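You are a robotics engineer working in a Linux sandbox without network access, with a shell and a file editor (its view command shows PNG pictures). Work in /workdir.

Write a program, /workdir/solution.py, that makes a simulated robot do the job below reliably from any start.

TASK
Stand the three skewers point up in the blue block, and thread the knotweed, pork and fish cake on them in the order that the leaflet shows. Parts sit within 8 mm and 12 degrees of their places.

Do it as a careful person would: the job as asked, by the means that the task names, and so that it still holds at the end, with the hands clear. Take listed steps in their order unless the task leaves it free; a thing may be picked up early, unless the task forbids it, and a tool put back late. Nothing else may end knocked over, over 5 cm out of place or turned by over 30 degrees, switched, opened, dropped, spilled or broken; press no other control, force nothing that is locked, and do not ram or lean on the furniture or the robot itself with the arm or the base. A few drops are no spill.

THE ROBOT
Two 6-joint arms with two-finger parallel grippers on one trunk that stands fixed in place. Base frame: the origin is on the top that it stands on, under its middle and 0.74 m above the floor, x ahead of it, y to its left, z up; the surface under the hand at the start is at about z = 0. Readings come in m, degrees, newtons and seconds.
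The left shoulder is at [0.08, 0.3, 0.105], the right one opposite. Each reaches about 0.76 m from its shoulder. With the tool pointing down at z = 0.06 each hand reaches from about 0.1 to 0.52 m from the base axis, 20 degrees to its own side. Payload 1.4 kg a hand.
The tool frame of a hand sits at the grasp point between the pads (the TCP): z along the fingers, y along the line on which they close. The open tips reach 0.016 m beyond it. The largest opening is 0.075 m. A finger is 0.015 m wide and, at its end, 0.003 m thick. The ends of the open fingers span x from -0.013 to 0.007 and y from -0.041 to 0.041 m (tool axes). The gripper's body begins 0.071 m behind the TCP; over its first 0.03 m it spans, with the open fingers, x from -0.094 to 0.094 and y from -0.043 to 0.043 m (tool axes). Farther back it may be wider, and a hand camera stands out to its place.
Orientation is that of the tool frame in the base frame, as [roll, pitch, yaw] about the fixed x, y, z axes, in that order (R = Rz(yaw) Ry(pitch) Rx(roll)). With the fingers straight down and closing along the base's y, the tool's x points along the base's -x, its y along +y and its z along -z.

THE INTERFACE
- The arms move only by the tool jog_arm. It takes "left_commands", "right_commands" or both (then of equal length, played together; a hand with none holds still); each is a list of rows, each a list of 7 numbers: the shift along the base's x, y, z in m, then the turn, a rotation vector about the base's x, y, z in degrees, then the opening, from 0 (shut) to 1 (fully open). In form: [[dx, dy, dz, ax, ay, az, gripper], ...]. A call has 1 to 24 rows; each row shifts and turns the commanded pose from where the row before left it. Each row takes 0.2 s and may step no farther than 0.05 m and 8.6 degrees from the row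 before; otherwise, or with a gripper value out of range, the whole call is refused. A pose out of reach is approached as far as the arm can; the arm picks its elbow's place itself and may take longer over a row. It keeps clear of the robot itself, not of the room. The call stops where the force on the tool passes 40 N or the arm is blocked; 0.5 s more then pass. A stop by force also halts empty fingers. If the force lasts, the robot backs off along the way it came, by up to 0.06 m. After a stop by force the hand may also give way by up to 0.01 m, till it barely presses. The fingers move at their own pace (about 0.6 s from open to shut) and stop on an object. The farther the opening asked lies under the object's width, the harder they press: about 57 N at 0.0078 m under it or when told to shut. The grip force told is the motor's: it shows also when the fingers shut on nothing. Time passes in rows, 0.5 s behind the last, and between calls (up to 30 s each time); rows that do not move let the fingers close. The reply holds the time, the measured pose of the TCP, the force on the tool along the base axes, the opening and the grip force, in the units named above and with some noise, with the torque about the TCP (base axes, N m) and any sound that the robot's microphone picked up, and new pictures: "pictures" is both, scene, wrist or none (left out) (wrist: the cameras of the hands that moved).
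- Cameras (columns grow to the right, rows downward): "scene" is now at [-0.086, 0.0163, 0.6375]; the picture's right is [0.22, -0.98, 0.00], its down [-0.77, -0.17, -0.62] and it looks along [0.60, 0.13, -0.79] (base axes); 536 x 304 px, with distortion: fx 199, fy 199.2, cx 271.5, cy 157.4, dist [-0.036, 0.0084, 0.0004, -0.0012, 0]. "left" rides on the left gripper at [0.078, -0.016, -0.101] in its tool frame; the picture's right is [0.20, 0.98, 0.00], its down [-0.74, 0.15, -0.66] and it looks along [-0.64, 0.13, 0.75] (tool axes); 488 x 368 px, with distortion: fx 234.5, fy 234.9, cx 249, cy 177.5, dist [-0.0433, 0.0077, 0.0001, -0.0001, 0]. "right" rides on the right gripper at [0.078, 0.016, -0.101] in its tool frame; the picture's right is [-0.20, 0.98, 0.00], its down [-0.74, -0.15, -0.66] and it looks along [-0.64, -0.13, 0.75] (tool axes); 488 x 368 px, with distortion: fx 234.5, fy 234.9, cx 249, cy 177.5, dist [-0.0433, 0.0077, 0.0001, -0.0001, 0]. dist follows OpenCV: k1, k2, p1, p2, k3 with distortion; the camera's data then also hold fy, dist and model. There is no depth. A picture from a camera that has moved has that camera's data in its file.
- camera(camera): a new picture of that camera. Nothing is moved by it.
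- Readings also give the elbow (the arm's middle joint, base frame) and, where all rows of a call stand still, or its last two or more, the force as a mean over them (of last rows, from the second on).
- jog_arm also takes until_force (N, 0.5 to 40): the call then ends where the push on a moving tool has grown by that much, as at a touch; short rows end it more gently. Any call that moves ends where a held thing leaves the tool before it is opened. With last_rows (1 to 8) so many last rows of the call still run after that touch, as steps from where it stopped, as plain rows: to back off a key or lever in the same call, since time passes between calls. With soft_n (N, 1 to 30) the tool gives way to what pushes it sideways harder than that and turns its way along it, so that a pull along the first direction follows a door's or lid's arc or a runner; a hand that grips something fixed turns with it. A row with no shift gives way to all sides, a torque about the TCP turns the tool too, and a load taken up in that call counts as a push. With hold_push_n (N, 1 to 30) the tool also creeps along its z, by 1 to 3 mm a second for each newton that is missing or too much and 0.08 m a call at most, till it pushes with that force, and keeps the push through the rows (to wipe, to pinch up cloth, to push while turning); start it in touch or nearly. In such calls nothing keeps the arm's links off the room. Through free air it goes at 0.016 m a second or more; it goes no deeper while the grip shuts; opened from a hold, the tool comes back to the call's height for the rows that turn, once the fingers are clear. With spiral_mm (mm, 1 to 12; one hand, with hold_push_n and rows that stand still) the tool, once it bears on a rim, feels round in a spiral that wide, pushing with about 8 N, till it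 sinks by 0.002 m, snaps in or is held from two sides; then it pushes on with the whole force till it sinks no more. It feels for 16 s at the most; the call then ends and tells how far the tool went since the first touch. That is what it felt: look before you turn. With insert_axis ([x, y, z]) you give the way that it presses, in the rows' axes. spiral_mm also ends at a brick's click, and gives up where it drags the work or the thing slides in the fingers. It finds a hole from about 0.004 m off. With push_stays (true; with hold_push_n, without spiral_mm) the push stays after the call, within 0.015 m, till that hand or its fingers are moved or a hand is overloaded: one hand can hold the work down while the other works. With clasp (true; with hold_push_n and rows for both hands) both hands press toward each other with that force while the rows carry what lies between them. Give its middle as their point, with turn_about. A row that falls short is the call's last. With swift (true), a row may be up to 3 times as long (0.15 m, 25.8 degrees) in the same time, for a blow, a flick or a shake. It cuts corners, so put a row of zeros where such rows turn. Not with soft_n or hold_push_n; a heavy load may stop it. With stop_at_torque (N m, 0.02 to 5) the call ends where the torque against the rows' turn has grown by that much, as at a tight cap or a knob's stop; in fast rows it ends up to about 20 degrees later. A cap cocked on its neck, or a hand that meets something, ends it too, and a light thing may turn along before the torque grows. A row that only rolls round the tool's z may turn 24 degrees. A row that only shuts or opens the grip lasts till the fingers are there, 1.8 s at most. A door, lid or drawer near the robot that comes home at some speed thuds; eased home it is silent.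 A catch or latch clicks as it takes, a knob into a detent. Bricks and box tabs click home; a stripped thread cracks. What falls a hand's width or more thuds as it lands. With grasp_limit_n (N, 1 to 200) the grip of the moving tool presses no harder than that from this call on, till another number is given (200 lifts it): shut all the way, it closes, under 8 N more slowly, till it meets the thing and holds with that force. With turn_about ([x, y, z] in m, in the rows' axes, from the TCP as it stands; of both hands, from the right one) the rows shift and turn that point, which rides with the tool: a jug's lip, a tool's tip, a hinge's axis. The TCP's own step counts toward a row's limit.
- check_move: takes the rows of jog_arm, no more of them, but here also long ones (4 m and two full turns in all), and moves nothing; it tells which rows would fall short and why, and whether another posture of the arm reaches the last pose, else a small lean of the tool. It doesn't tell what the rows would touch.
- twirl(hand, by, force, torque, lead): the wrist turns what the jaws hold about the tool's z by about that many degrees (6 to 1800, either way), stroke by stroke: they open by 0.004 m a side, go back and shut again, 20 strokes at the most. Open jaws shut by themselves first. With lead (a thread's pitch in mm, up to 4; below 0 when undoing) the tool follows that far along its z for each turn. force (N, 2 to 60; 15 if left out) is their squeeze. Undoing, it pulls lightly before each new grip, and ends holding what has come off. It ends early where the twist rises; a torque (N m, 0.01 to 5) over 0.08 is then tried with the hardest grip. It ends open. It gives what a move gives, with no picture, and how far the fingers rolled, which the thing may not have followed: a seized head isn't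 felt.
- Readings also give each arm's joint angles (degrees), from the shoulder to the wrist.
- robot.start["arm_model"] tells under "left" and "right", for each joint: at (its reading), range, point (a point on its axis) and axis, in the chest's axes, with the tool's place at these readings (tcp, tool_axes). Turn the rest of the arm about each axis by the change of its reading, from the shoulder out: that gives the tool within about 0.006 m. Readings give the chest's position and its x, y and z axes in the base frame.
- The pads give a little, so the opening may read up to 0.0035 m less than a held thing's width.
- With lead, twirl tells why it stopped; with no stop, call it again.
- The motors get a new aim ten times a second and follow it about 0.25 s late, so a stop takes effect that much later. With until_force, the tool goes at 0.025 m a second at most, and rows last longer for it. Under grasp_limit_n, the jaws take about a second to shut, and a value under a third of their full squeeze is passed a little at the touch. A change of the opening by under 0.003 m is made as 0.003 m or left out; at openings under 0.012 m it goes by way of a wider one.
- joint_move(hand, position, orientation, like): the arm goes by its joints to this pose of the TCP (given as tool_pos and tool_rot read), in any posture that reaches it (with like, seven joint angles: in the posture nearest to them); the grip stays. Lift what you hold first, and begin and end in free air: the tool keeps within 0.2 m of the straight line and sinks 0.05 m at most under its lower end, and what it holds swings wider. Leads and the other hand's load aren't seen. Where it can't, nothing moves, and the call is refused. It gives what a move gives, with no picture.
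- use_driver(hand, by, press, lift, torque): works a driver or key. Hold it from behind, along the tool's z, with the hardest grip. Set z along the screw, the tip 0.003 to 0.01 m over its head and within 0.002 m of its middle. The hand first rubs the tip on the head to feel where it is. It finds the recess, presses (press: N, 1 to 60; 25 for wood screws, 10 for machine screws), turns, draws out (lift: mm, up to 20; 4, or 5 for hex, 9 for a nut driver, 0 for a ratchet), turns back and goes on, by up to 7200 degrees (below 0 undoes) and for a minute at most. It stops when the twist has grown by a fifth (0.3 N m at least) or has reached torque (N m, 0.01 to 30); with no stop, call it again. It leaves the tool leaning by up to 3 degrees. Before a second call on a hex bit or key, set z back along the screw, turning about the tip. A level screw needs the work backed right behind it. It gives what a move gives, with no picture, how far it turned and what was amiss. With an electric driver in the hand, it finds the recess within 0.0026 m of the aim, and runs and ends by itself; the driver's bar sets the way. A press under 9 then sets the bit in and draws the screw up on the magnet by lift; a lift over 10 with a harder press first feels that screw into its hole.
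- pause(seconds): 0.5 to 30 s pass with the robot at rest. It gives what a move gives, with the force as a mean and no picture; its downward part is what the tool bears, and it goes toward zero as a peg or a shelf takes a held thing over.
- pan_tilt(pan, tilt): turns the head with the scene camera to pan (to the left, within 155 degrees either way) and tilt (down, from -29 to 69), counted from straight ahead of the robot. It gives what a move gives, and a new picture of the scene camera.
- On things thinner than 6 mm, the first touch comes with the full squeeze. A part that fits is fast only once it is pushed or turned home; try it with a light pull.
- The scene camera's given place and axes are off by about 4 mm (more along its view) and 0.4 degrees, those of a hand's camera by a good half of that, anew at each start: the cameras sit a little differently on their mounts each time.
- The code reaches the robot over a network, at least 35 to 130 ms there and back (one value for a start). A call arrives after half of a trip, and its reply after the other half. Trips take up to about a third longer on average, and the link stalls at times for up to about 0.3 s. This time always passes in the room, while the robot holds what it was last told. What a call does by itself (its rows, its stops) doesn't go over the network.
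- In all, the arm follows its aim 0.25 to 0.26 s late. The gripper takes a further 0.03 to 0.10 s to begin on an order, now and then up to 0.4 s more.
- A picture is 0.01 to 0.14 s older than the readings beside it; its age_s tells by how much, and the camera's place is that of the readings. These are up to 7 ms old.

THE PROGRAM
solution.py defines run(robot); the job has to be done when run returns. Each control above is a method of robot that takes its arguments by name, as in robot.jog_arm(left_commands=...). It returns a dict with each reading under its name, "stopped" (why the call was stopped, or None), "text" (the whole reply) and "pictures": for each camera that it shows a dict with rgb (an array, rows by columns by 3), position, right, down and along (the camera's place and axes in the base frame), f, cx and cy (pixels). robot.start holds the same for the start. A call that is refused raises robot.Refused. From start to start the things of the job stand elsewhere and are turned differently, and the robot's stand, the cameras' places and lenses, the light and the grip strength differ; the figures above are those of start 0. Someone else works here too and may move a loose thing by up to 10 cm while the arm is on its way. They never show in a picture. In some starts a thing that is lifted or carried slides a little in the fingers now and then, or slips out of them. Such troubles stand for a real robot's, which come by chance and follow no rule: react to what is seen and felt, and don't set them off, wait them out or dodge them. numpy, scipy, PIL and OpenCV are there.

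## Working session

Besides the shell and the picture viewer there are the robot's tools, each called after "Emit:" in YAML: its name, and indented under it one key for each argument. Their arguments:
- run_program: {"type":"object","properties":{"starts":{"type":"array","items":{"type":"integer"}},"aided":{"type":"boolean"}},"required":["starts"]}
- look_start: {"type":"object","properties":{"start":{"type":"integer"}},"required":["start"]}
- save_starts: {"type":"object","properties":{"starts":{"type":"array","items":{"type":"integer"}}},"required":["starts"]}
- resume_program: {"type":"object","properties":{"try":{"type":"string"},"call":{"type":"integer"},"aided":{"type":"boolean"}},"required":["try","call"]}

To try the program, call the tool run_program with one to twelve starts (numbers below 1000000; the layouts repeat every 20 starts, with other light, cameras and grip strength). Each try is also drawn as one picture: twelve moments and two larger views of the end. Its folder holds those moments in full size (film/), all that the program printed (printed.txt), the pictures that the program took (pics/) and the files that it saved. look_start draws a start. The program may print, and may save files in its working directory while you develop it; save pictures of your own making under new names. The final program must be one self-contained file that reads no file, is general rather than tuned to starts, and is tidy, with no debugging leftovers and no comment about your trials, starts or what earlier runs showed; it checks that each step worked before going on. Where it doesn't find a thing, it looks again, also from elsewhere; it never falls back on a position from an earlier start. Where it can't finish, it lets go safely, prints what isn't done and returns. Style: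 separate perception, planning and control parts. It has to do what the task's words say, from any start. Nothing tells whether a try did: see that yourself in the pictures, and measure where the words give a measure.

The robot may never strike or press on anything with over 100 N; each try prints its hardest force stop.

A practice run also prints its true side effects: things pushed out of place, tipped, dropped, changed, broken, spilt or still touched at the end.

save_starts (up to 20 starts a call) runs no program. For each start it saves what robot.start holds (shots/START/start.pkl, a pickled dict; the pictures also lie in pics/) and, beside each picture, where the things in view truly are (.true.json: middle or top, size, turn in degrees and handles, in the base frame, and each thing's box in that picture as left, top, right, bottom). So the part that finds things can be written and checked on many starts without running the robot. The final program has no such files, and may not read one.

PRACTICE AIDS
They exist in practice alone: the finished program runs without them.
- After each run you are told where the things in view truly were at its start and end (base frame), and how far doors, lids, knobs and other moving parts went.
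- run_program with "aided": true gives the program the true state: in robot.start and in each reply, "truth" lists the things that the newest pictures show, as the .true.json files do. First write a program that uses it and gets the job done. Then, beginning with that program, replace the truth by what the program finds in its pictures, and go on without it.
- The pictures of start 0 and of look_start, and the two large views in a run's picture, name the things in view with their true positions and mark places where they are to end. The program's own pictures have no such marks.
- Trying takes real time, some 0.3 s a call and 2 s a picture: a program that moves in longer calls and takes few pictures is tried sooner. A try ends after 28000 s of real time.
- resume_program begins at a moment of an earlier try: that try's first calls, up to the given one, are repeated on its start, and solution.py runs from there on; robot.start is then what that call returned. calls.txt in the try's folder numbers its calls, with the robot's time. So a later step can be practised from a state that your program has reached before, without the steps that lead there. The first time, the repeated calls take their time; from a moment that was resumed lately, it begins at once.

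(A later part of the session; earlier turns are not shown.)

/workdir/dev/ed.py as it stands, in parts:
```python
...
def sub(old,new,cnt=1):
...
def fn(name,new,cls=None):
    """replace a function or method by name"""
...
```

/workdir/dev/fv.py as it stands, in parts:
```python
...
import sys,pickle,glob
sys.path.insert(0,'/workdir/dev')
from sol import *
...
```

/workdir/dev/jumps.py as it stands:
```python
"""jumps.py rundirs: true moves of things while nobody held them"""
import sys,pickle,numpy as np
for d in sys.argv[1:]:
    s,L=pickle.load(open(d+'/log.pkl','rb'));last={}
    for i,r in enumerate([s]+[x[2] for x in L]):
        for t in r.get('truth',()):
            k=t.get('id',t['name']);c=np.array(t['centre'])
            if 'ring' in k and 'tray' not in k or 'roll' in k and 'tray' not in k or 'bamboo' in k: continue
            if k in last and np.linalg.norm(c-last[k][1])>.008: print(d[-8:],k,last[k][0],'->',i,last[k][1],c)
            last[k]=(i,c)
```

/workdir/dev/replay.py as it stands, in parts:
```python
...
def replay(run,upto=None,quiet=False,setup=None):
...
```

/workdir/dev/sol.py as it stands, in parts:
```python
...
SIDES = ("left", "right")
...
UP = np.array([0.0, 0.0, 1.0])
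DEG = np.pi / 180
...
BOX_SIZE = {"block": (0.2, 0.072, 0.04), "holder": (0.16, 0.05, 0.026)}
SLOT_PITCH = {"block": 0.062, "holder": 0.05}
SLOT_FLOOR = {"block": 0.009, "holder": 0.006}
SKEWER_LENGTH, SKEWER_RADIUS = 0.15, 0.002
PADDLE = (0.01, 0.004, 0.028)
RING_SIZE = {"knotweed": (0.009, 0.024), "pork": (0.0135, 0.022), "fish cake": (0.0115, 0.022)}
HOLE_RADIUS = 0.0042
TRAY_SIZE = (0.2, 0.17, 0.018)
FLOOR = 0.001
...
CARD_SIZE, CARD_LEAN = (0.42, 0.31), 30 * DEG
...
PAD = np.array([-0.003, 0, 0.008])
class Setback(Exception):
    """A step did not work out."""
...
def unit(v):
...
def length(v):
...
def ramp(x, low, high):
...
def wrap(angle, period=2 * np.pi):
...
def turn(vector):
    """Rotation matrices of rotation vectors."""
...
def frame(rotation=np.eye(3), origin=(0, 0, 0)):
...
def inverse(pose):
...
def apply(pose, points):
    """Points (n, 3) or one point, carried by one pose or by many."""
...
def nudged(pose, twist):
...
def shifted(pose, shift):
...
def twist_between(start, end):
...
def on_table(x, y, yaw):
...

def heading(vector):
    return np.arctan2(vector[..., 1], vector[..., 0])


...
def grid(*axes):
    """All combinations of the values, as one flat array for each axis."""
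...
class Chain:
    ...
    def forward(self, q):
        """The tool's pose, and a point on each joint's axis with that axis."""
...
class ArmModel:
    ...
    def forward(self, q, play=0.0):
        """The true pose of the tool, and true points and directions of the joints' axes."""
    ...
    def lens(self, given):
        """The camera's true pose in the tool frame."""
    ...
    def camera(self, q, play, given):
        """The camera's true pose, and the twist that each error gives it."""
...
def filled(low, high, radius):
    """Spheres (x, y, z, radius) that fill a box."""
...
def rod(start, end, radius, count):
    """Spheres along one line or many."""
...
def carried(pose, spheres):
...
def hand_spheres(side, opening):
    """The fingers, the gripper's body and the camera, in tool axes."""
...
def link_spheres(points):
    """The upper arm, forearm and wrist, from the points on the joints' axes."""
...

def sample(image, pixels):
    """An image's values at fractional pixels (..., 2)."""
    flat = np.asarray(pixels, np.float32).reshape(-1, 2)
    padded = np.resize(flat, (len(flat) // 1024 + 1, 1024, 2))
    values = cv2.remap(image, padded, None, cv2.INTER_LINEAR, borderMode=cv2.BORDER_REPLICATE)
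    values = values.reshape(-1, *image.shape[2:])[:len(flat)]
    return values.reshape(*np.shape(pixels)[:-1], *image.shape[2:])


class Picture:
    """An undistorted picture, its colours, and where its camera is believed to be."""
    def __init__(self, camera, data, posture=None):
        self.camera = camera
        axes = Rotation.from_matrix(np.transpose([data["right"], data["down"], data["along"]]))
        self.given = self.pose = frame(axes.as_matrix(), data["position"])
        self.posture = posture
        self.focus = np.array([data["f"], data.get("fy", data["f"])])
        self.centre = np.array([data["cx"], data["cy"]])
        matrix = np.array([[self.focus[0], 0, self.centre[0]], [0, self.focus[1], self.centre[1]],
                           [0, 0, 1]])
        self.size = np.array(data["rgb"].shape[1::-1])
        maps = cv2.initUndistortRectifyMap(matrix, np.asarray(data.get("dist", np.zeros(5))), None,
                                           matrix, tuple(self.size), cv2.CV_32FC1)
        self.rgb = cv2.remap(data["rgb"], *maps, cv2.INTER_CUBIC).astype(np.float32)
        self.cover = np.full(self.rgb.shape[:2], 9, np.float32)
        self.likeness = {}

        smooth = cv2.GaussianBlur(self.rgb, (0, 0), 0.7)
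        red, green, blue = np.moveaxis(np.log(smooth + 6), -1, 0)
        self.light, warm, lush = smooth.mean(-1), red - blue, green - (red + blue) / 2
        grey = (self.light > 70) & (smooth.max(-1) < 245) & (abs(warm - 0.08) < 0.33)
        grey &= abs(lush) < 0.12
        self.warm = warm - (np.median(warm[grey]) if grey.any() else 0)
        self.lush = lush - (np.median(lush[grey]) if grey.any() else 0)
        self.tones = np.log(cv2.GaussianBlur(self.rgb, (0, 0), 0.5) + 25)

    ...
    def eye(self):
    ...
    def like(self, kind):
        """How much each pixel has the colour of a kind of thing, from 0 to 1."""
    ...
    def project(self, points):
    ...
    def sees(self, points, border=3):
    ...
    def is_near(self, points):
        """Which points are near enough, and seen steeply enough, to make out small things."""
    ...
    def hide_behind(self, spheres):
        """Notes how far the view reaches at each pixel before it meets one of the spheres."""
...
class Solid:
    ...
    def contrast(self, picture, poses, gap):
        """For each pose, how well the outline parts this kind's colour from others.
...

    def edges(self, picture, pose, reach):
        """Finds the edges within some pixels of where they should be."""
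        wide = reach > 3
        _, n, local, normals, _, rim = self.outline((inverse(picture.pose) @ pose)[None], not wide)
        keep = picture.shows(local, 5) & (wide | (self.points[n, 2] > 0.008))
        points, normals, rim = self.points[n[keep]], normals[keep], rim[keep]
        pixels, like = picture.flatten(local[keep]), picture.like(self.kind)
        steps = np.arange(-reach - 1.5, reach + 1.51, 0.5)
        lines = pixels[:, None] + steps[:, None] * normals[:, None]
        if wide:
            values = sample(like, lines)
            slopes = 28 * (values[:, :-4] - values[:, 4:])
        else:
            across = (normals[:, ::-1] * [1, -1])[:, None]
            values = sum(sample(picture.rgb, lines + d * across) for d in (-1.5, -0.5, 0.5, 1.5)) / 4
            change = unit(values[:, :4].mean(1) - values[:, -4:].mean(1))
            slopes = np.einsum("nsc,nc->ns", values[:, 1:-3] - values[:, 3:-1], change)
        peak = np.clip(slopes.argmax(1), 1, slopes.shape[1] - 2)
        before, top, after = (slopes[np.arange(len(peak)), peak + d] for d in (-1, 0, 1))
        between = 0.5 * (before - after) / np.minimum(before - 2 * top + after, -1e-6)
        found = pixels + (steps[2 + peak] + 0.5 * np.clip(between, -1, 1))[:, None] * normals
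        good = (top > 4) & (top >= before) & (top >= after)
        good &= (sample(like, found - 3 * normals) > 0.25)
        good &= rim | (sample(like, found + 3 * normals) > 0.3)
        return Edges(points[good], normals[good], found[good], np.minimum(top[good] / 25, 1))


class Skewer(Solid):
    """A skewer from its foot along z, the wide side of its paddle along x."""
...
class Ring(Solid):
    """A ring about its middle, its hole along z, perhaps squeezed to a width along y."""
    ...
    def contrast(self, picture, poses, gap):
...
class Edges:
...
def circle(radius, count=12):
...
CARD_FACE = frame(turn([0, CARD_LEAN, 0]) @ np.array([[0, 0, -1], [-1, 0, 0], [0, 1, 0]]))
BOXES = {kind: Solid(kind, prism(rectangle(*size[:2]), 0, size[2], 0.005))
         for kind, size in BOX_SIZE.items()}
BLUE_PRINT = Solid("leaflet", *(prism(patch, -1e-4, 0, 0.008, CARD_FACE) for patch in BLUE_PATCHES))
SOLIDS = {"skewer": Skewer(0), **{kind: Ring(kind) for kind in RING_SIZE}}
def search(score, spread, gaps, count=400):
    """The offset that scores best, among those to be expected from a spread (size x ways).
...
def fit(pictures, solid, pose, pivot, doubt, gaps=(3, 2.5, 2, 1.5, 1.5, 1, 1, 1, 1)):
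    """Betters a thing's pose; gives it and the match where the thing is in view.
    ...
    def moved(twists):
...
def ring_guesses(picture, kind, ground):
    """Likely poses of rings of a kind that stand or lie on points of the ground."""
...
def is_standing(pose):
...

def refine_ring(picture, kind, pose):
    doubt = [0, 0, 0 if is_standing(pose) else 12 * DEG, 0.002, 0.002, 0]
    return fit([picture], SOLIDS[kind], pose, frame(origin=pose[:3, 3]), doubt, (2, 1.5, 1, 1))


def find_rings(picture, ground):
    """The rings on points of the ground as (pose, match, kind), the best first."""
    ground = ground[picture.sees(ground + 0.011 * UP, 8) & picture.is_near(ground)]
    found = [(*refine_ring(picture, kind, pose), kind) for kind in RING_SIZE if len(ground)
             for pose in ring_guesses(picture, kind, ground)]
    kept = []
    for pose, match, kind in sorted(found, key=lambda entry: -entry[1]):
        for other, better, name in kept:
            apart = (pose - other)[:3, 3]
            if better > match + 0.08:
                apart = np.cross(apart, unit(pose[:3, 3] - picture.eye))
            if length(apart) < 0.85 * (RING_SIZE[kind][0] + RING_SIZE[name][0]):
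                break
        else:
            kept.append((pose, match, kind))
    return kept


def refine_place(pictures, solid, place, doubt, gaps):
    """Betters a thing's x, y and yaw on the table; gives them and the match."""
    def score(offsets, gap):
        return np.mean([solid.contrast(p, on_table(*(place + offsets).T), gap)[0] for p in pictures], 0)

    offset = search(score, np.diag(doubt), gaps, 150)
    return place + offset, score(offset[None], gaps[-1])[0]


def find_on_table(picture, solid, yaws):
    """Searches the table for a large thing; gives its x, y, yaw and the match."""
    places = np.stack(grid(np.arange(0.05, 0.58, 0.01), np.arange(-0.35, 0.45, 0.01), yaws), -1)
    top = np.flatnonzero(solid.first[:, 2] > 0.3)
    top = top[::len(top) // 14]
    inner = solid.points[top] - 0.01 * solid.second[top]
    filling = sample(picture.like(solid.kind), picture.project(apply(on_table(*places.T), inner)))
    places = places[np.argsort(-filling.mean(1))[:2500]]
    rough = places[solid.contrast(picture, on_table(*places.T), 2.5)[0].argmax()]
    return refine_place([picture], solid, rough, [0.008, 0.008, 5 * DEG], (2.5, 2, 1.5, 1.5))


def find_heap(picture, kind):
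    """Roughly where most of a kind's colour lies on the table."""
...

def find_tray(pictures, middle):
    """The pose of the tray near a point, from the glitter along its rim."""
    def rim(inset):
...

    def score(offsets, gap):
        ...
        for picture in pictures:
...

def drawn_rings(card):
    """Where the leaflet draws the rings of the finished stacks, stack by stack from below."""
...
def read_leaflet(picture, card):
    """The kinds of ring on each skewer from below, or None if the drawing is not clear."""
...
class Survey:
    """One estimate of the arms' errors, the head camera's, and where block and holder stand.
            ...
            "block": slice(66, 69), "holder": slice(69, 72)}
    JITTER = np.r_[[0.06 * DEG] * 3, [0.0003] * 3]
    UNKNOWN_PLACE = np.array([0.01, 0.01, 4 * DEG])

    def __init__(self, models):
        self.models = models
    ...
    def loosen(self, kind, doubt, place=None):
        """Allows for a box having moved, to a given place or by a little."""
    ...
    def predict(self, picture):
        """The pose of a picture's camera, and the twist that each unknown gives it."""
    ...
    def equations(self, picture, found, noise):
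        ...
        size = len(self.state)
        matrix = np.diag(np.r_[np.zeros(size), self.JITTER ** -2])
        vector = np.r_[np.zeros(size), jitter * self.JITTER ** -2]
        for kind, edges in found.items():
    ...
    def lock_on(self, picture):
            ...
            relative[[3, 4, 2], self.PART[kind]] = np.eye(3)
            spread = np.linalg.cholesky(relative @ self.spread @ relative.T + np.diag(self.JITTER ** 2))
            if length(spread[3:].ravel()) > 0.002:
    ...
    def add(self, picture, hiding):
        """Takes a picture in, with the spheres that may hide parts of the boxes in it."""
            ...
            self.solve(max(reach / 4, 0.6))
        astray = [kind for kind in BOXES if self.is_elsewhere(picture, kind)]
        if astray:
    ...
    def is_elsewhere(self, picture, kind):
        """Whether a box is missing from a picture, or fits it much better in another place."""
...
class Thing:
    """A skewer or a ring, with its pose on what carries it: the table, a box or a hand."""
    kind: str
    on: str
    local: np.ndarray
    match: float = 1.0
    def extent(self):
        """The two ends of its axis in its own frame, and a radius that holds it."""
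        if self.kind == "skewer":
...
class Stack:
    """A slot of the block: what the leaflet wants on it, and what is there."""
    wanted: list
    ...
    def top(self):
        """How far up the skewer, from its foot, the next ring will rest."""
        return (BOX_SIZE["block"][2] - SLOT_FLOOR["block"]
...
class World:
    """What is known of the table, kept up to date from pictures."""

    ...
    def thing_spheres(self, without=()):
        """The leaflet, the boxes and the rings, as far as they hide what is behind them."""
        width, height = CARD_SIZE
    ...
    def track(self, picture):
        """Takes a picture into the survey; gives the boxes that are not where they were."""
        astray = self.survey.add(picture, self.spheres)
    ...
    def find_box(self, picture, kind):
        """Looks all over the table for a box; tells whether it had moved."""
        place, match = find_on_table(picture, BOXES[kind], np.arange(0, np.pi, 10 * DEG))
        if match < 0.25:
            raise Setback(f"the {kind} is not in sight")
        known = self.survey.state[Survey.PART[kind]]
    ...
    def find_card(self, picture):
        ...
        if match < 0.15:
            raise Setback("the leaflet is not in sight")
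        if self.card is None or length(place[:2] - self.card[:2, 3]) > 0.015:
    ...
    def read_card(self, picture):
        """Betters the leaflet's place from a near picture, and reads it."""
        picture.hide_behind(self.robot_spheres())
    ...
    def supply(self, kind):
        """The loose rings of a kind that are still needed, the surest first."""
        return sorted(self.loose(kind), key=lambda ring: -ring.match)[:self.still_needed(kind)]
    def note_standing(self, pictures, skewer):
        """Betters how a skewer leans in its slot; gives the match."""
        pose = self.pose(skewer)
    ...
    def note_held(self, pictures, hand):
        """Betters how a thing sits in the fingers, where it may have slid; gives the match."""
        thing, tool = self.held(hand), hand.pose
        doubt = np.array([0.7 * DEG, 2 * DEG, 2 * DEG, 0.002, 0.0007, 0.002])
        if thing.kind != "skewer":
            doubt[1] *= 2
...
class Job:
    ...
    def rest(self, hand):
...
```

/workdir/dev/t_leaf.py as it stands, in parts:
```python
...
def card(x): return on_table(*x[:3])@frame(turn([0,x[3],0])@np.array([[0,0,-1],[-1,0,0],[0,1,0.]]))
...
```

View /workdir/tmp/m.png

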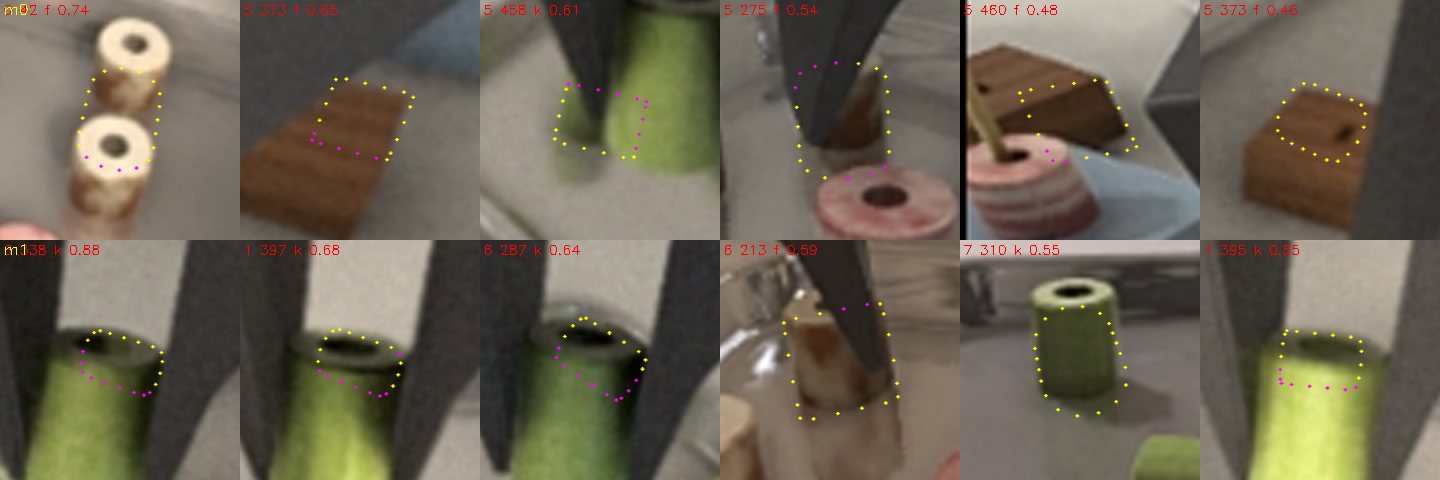

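```bash
cd /workdir; cat > tmp/e.py <<'EOF'
import sys;sys.path.insert(0,'/workdir/dev')
from ed import *
fn('find_rings','''
def find_rings(picture, ground):
    """The rings in full view on points of the ground as (pose, match, kind), the best first."""
    ground = ground[picture.sees(ground + 0.011 * UP, 8) & picture.is_near(ground)]
    found = [(*refine_ring(picture, kind, pose), kind) for kind in RING_SIZE if len(ground)
             for pose in ring_guesses(picture, kind, ground)]
    kept = []
    for pose, match, kind in sorted(found, key=lambda entry: -entry[1]):
        for other, better, name in kept:
            apart = (pose - other)[:3, 3]
            if better > match + 0.08:
                apart = np.cross(apart, unit(pose[:3, 3] - picture.eye))
            if length(apart) < 0.85 * (RING_SIZE[kind][0] + RING_SIZE[name][0]):
                break
        else:
            if SOLIDS[kind].share_seen(picture, pose) > 0.8:
                kept.append((pose, match, kind))
    return kept


def find_lying_skewer(picture):
    """The pose and match of the likeliest skewer that lies about in a picture."""
    step, level = 0.0015, 0.015
    spots = np.stack(grid(np.arange(0, 0.55, step), np.arange(-0.6, 0.6, step), [level]), -1)
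    colour = sample(picture.like("skewer"), picture.project(spots))
    colour *= picture.sees(spots) & picture.is_near(spots)
    colour = colour.reshape(len(np.arange(0, 0.55, step)), -1)
    x, y = (a.reshape(101, 101) for a in grid(*[step * np.arange(-50, 51)] * 2))
    lines = []
    for run in circle(1, 120)[:60]:
        off = abs(x * run[1] - y * run[0])
        ridge = ramp(-off, -0.003, -0.001) - 0.5 * ramp(-abs(off - 0.007), -0.003, -0.001)
        response = cv2.filter2D(colour, -1, ridge * (np.hypot(x, y) < SKEWER_LENGTH / 2))
        lines.append((response.max(), spots[response.argmax()], np.r_[run, 0]))
    _, middle, run = max(lines, key=lambda line: line[0])
    fits, sight = [], middle - picture.eye
    for height, way in itertools.product((0.003, 0.02, 0.042), (run, -run)):
        centre = frame(np.c_[np.cross(UP, way), UP, way], middle + sight * (height - level) / sight[2])
        pose = centre @ frame(origin=-UP * SKEWER_LENGTH / 2)
        fits.append(fit([picture], SOLIDS["skewer"], pose, centre,
                        [6 * DEG, 1.5 * DEG, 0, 0.0015, 0.003, 0.012], (4, 3, 2, 2, 1.5, 1, 1)))
    return max(fits, key=lambda entry: entry[1] * SOLIDS["skewer"].share_seen(picture, entry[0]))
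''')
fn('refine_ring','''
def refine_ring(picture, kind, pose):
    """Betters a loose ring's pose and gives the match; lying counts as the less likely stance."""
    lying = not is_standing(pose)
    pose, match = fit([picture], SOLIDS[kind], pose, frame(origin=pose[:3, 3]),
                      [0, 0, 12 * DEG * lying, 0.002, 0.002, 0], (2, 1.5, 1, 1))
    return pose, match - 0.06 * lying
''')
sub('''    def edges(self, picture, pose, reach):''','''    def share_seen(self, picture, pose):
        return self.contrast(picture, pose[None], 1.5)[1][0]

    def edges(self, picture, pose, reach):''')
fn('find_tray','''
def find_tray(pictures, guesses):
    """The pose of a tray near one of some places, from the glitter along its rim."""
    def rim(inset):
        half, run = np.array(TRAY_SIZE[:2]) / 2 - inset, np.linspace(-0.75, 0.75, 9)
        sides = np.r_[np.c_[grid(run, [-1, 1])].T, np.c_[grid([-1, 1], run)].T] * half
        return np.c_[sides, np.full(len(sides), TRAY_SIZE[2] - 0.002)]

    def score(places, gap):
        poses, total = on_table(*places.T), 0
        on, off = (apply(poses, rim(inset)) for inset in (0.004, -0.003 - 0.004 * gap))
        for picture in pictures:
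            inner, outer = (sample(picture.like("tray"), picture.project(p)) for p in (on, off))
            total += ((inner - outer) * picture.sees(on) * picture.sees(off)).mean(1)
        return total

    places = np.array([guess + search(lambda offsets, gap: score(guess + offsets, gap),
                                      np.diag([0.02, 0.02, 15 * DEG]), (3, 3, 2, 2, 1, 1), 600)
                       for guess in np.array(guesses)])
    return on_table(*places[score(places, 1).argmax()])
''')
sub('''        self.posture = posture
''','''        self.posture, self.jitter = posture, JITTER
''')
sub('''def sample(image, pixels):''','''JITTER = np.r_[[0.06 * DEG] * 3, [0.0003] * 3]


def sample(image, pixels):''')
sub('''    JITTER = np.r_[[0.06 * DEG] * 3, [0.0003] * 3]
    UNKNOWN''','''    UNKNOWN''')
sub('np.zeros(size), self.JITTER ** -2]','np.zeros(size), picture.jitter ** -2]')
sub('jitter * self.JITTER ** -2]','jitter * picture.jitter ** -2]')
sub('np.diag(self.JITTER ** 2))','np.diag(picture.jitter ** 2))')
fn('is_elsewhere','')if 0 else 0
sub('''def drawn_rings(card):''','''def is_elsewhere(picture, solid, place):
    """Whether a large thing is missing from a picture, or fits much better in another place."""
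    (match,), (seen,) = solid.contrast(picture, on_table(*place)[None], 2)
    if seen < 0.25:
        return False
    other, better = refine_place([picture], solid, place, [0.015, 0.015, 5 * DEG], (8, 6, 4, 3, 2))
    apart = length((other - place) * [1, 1, 0.1]) > 0.005
    return match < 0.12 * seen or (apart and better > 1.4 * match + 0.08)


def drawn_rings(card):''')
fn('is_elsewhere','','Survey')
sub('astray = [kind for kind in BOXES if self.is_elsewhere(picture, kind)]','''astray = [kind for kind, solid in BOXES.items()
                  if is_elsewhere(picture, solid, self.state[self.PART[kind]])]''')
sub('''def heading(vector):''','''def place_of(pose):
    """The x, y and yaw of a pose on the table."""
    return np.r_[pose[:2, 3], heading(pose[:3, 0])]


def heading(vector):''')
EOF
python3 tmp/e.py; cat > dev/src/20_world.py <<'EOF'
HEAP_KINDS = ("knotweed", "pork")
GOOD_MATCH, POOR_MATCH = 0.48, 0.3


@dataclass(eq=False)
class Thing:
    """A skewer or a ring, with its pose on what carries it: the table, a box or a hand.

    In a hand, seat is its pose as the fingers took it, and source the tool's pose then.
    """
    kind: str
    on: str
    local: np.ndarray
    match: float = 1.0
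    seat: np.ndarray = None
    source: np.ndarray = None

    def extent(self):
        """The two ends of its axis in its own frame, and a radius that holds it."""
        if self.kind == "skewer":
            return np.outer([0, SKEWER_LENGTH + 0.003], UP), 0.0035
        radius, height = RING_SIZE[self.kind]
        return np.outer([-height / 2, height / 2], UP), radius


@dataclass(eq=False)
class Stack:
    """A slot of the block: what the leaflet wants on it, and what is there."""
    wanted: list
    skewer: Thing = None
    rings: list = field(default_factory=list)

    def top(self):
        """How far up the skewer, from its foot, the next ring will rest."""
        return (BOX_SIZE["block"][2] - SLOT_FLOOR["block"]
                + sum(RING_SIZE[ring.kind][1] for ring in self.rings))


def in_slot(box, index, height=None):
    """The two poses on a box that a skewer can have in a slot, or with its foot at a height."""
    quarter = np.pi / 2 * (box == "holder")
    spots = on_table((index - 1) * SLOT_PITCH[box], 0, quarter + np.array([0, np.pi]))
    return shifted(spots, UP * (SLOT_FLOOR[box] if height is None else height))


def seated(kind, local):
    """A thing's pose in the tool frame once the pads have squared it up between them."""
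    axis, across = unit(local[:3, 2] * [1, 0, 1]), np.array([0.0, 1, 0])
    if kind != "skewer":
        return frame(np.c_[np.cross(across, axis), across, axis], local[:3, 3] * [1, 0, 1])
    pad = frame(origin=apply(local, UP * apply(inverse(local), PAD)))
    twist = np.r_[np.cross(local[:3, 2], axis), -pad[1, 3] * across]
    return nudged(pad, twist) @ inverse(pad) @ local


class World:
    """What is known of the table, kept up to date from pictures."""

    def __init__(self, hands):
        self.hands = hands
        self.survey = Survey({side: hand.model for side, hand in hands.items()})
        self.card, self.trays, self.things, self.stacks = None, {}, [], []

    # The books

    def other(self, hand):
        return self.hands[SIDES[1 - SIDES.index(hand.side)]]

    def carrier(self, name):
        if name in SIDES:
            return self.hands[name].pose
        return self.survey.pose(name) if name in BOXES else np.eye(4)

    def pose(self, thing):
        return self.carrier(thing.on) @ thing.local

    def put(self, thing, on, pose):
        thing.on, thing.local = on, inverse(self.carrier(on)) @ pose

    def held(self, hand):
        return next((thing for thing in self.things if thing.on == hand.side), None)

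    def loose(self, *kinds):
        return [t for t in self.things if t.kind in kinds and t.on in ("table", "holder")]

    def supply(self, kind):
        """The loose rings of a kind that are still needed, the surest first."""
        needed = sum(stack.wanted[len(stack.rings):].count(kind) for stack in self.stacks)
        return sorted(self.loose(kind), key=lambda ring: -ring.match)[:needed]

    def free_slots(self, box):
        taken = [t.local[0, 3] for t in self.things if t.kind == "skewer" and t.on == box]
        return [i for i in range(3) if all(abs(x - (i - 1) * SLOT_PITCH[box]) > 0.02 for x in taken)]

    def ground(self):
        """Points on which a loose ring could rest: the table and the tops of the boxes."""
        spots = np.stack(grid(np.arange(0, 0.55, 0.003), np.arange(-0.62, 0.62, 0.003), [FLOOR]), -1)
        for kind, (x, y, z) in BOX_SIZE.items():
            outside = (abs(apply(inverse(self.carrier(kind)), spots)[:, :2]) - [x / 2, y / 2]).max(1)
            spots[outside < 0, 2] = z
            spots = spots[(outside < -0.002) | (outside > 0.007)]
        for thing in self.things:
            if thing.on in BOXES:
                spots = spots[length(spots[:, :2] - self.pose(thing)[:2, 3]) > 0.013]
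        return spots

    # What hides what

    def thing_spheres(self, without=()):
        """The leaflet, the boxes and the rings, as far as they hide what is behind them."""
        width, height = CARD_SIZE
        sheet = filled((-width / 2, -0.01, -0.03), (width / 2, height, 0), 0.016)
        found = [carried(self.card @ CARD_FACE, sheet)]
        for kind, (x, y, z) in BOX_SIZE.items():
            box = filled((-x / 2, -y / 2, 0), (x / 2, y / 2, z), 0.012)
            found.append(carried(self.carrier(kind), box))
        for thing in self.things:
            if thing.kind != "skewer" and thing.on not in without:
                ends, radius = thing.extent()
                found.append(rod(*apply(self.pose(thing), ends / 4), radius, 2))
        return np.vstack(found)

    def placed_spheres(self):
        """All of each thing that is in a hand or on a box, so that it is not found once more."""
        found = [np.zeros((0, 4))]
        for thing in self.things:
            if thing.on != "table":
                ends, radius = thing.extent()
                count = int(length(ends[1] - ends[0]) / radius) + 2
                found.append(rod(*apply(self.pose(thing), 0.9 * ends), 1.1 * radius, count))
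        return np.vstack(found)

    def robot_spheres(self, without=None):
        found = []
        for hand in self.hands.values():
            if hand is not without:
                tool, points, _ = hand.model.forward(hand.q, hand.play)
                found.append(carried(tool, hand_spheres(hand.side, round(hand.opening, 3))))
                found.append(link_spheres(points))
        return np.vstack(found)

    def spheres(self, without=None):
        return np.vstack([self.robot_spheres(without), self.thing_spheres()])

    # The large things

    def picture(self, camera, data):
        hand = self.hands.get(camera)
        picture = Picture(camera, data, hand and (hand.q, hand.play, hand.reading))
        picture.pose = self.survey.predict(picture)[0]
        picture.hide_behind(self.robot_spheres())
        return picture

    def track(self, picture):
        """Takes a picture into the survey; gives the boxes that are not where they were."""
        astray = self.survey.add(picture, self.spheres)
        picture.hide_behind(self.spheres())
        return astray

    def find_box(self, picture, kind):
        """Looks all over the table for a box; tells whether it had moved."""
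        place, match = find_on_table(picture, BOXES[kind], np.arange(0, np.pi, 10 * DEG))
        if match < 0.25:
            raise Setback(f"the {kind} is not in sight")
        known = place_of(self.carrier(kind))
        place[2] = known[2] + wrap(place[2] - known[2], np.pi)
        if length((place - known) * [1, 1, 0.1]) > 0.008:
            self.survey.loosen(kind, 0.5 * Survey.UNKNOWN_PLACE, place)
            return True
        self.survey.loosen(kind, 0.2 * Survey.UNKNOWN_PLACE)
        return False

    def find_card(self, picture):
        place, match = find_on_table(picture, BLUE_PRINT, DEG * np.arange(-32, 33, 4))
        if match < 0.15:
            raise Setback("the leaflet is not in sight")
        if self.card is None or length(place[:2] - self.card[:2, 3]) > 0.015:
            self.card = on_table(*place)

    def read_card(self, picture):
        """Betters the leaflet's place from a near picture, and reads it."""
        picture.hide_behind(self.robot_spheres())
        place, match = refine_place([picture], BLUE_PRINT, place_of(self.card),
                                    [0.012, 0.012, 3 * DEG], (8, 6, 4, 3, 2, 1.5, 1.5))
        if match > 0.2:
            self.card = on_table(*place)
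        return read_leaflet(picture, self.card)

    def holder_has_risen(self, picture, rise):
        """Whether the holder fits a picture better raised by a shift than where it stood."""
        stays, risen = (
            fit([picture], BOXES["holder"], pose, pose, doubt, (6, 4, 3, 2))[1]
            for pose, doubt in ((self.carrier("holder"), [0, 0, DEG, 0.002, 0.002, 0]),
                                (shifted(self.carrier("holder"), rise), [2 * DEG] * 3 + [0.002] * 3)))
        return risen > stays + 0.05

    # The small things

    def note_rings(self, picture):
        """Brings the loose rings up to date with a picture."""
        picture.hide_behind(np.vstack([self.spheres(), self.placed_spheres()]))
        unseen = self.loose(*RING_SIZE)
        for pose, match, kind in find_rings(picture, self.ground()):
            ring = next((r for r in unseen if length((r.local - pose)[:3, 3]) < 0.01), None)
            if match > GOOD_MATCH and ring is None:
                self.things.append(Thing(kind, "table", pose, match))
            elif match > GOOD_MATCH:
                unseen.remove(ring)
                alike = kind == ring.kind and is_standing(pose) == is_standing(ring.local)
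                if alike or match > refine_ring(picture, ring.kind, ring.local)[1] + 0.08:
                    ring.kind, ring.local, ring.match = kind, pose, (match + ring.match) / 2
        for ring in unseen:
            if picture.is_near(ring.local[:3, 3]) and SOLIDS[ring.kind].share_seen(picture, ring.local) > 0.9:
                ring.match = min(ring.match, refine_ring(picture, ring.kind, ring.local)[1])
                if ring.match < POOR_MATCH:
                    self.things.remove(ring)

    def lying_skewer(self, picture):
        """A skewer that lies about in a picture, or None."""
        picture.hide_behind(np.vstack([self.spheres(), self.placed_spheres()]))
        pose, match = find_lying_skewer(picture)
        return Thing("skewer", "table", pose) if match > 0.4 else None

    def note_lying(self, pictures, skewer, doubt):
        """Betters the pose of a lying skewer, which may point either way; gives the match."""
        middle = frame(origin=UP * SKEWER_LENGTH / 2)
        centre, solid = skewer.local @ middle, SOLIDS["skewer"]
        spread = doubt * np.array([8 * DEG, 2 * DEG, 10 * DEG, 0.002, 0.008, 0.008])
        fits = []
        for spin in (0, np.pi):
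            pose = centre @ frame(turn([0, spin, 0])) @ inverse(middle)
            pose = fit(pictures, solid, pose, centre, spread, (6, 5, 4, 3, 3, 2, 2))[0]
            fits.append(fit(pictures, solid, pose, centre, 0.3 * spread))
        skewer.local, match = max(fits, key=lambda entry: entry[1])
        return match

    def note_standing(self, pictures, skewer):
        """Betters how a skewer leans in its slot; gives the match."""
        index = round(skewer.local[0, 3] / SLOT_PITCH[skewer.on]) + 1
        upright = frame(turn(heading(skewer.local[:3, 0]) * UP), in_slot(skewer.on, index)[0, :3, 3])
        start = self.carrier(skewer.on) @ nudged(upright, 0.7 * twist_between(upright, skewer.local))
        low = next((stack.top() for stack in self.stacks if stack.skewer is skewer), 0.03)
        pose, match = fit(pictures, Skewer(low + 0.002), start, frame(origin=apply(start, 0.015 * UP)),
                          [1.3 * DEG, 1.3 * DEG, 0, 0.0004, 0.0004, 0.0007])
        if match > POOR_MATCH:
            self.put(skewer, skewer.on, pose)
        return match

    def note_held(self, pictures, hand):
        """Betters how a thing sits in the fingers, where it may have slid; gives the match.

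        The first picture is that of the hand's own camera.
        """
        thing, tool = self.held(hand), pictures[0].pose @ inverse(hand.model.lens(hand.lens))
        if thing.kind == "skewer":
            solid, pivot, twirl = SOLIDS["skewer"], tool @ frame(origin=PAD), 2 * DEG
        else:
            solid, twirl = Ring(thing.kind, hand.opening + 0.0007), 0.7 * DEG
            pivot = tool @ frame(origin=thing.seat[:3, 3])
        doubt = np.array([0.7 * DEG, 2.2 * DEG, twirl, 0.0015, 0.0006, 0.0015])
        pose, match = fit(pictures, solid, tool @ thing.seat, pivot, doubt)
        if match < 0.7:
            slid = fit(pictures, solid, pose, pivot, doubt * [2, 5, 2, 3, 1.5, 4], (5, 4, 3, 3, 2, 2))[0]
            slid, better = fit(pictures, solid, slid, pivot, doubt)
            if better > max(match + 0.08, 0.4):
                pose, match, thing.seat = slid, better, seated(thing.kind, inverse(tool) @ slid)
        if match > POOR_MATCH:
            self.put(thing, hand.side, pose)
        return match

    def note_threaded(self, pictures, stack, least):
        """Books the next ring of a stack if the pictures show it there; gives the match."""
        kind = stack.wanted[len(stack.rings)]
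        pose = self.pose(stack.skewer) @ frame(origin=UP * (stack.top() + RING_SIZE[kind][1] / 2))
        pose, match = fit(pictures, SOLIDS[kind], pose, pose, [DEG, DEG, 0, 0.0015, 0.0015, 0.0007],
                          (2, 1.5, 1, 1))
        if match > least:
            stack.rings.append(Thing(kind, "block", inverse(self.carrier("block")) @ pose))
            self.things.append(stack.rings[-1])
        return match
EOF
```

```text
(no output)
```

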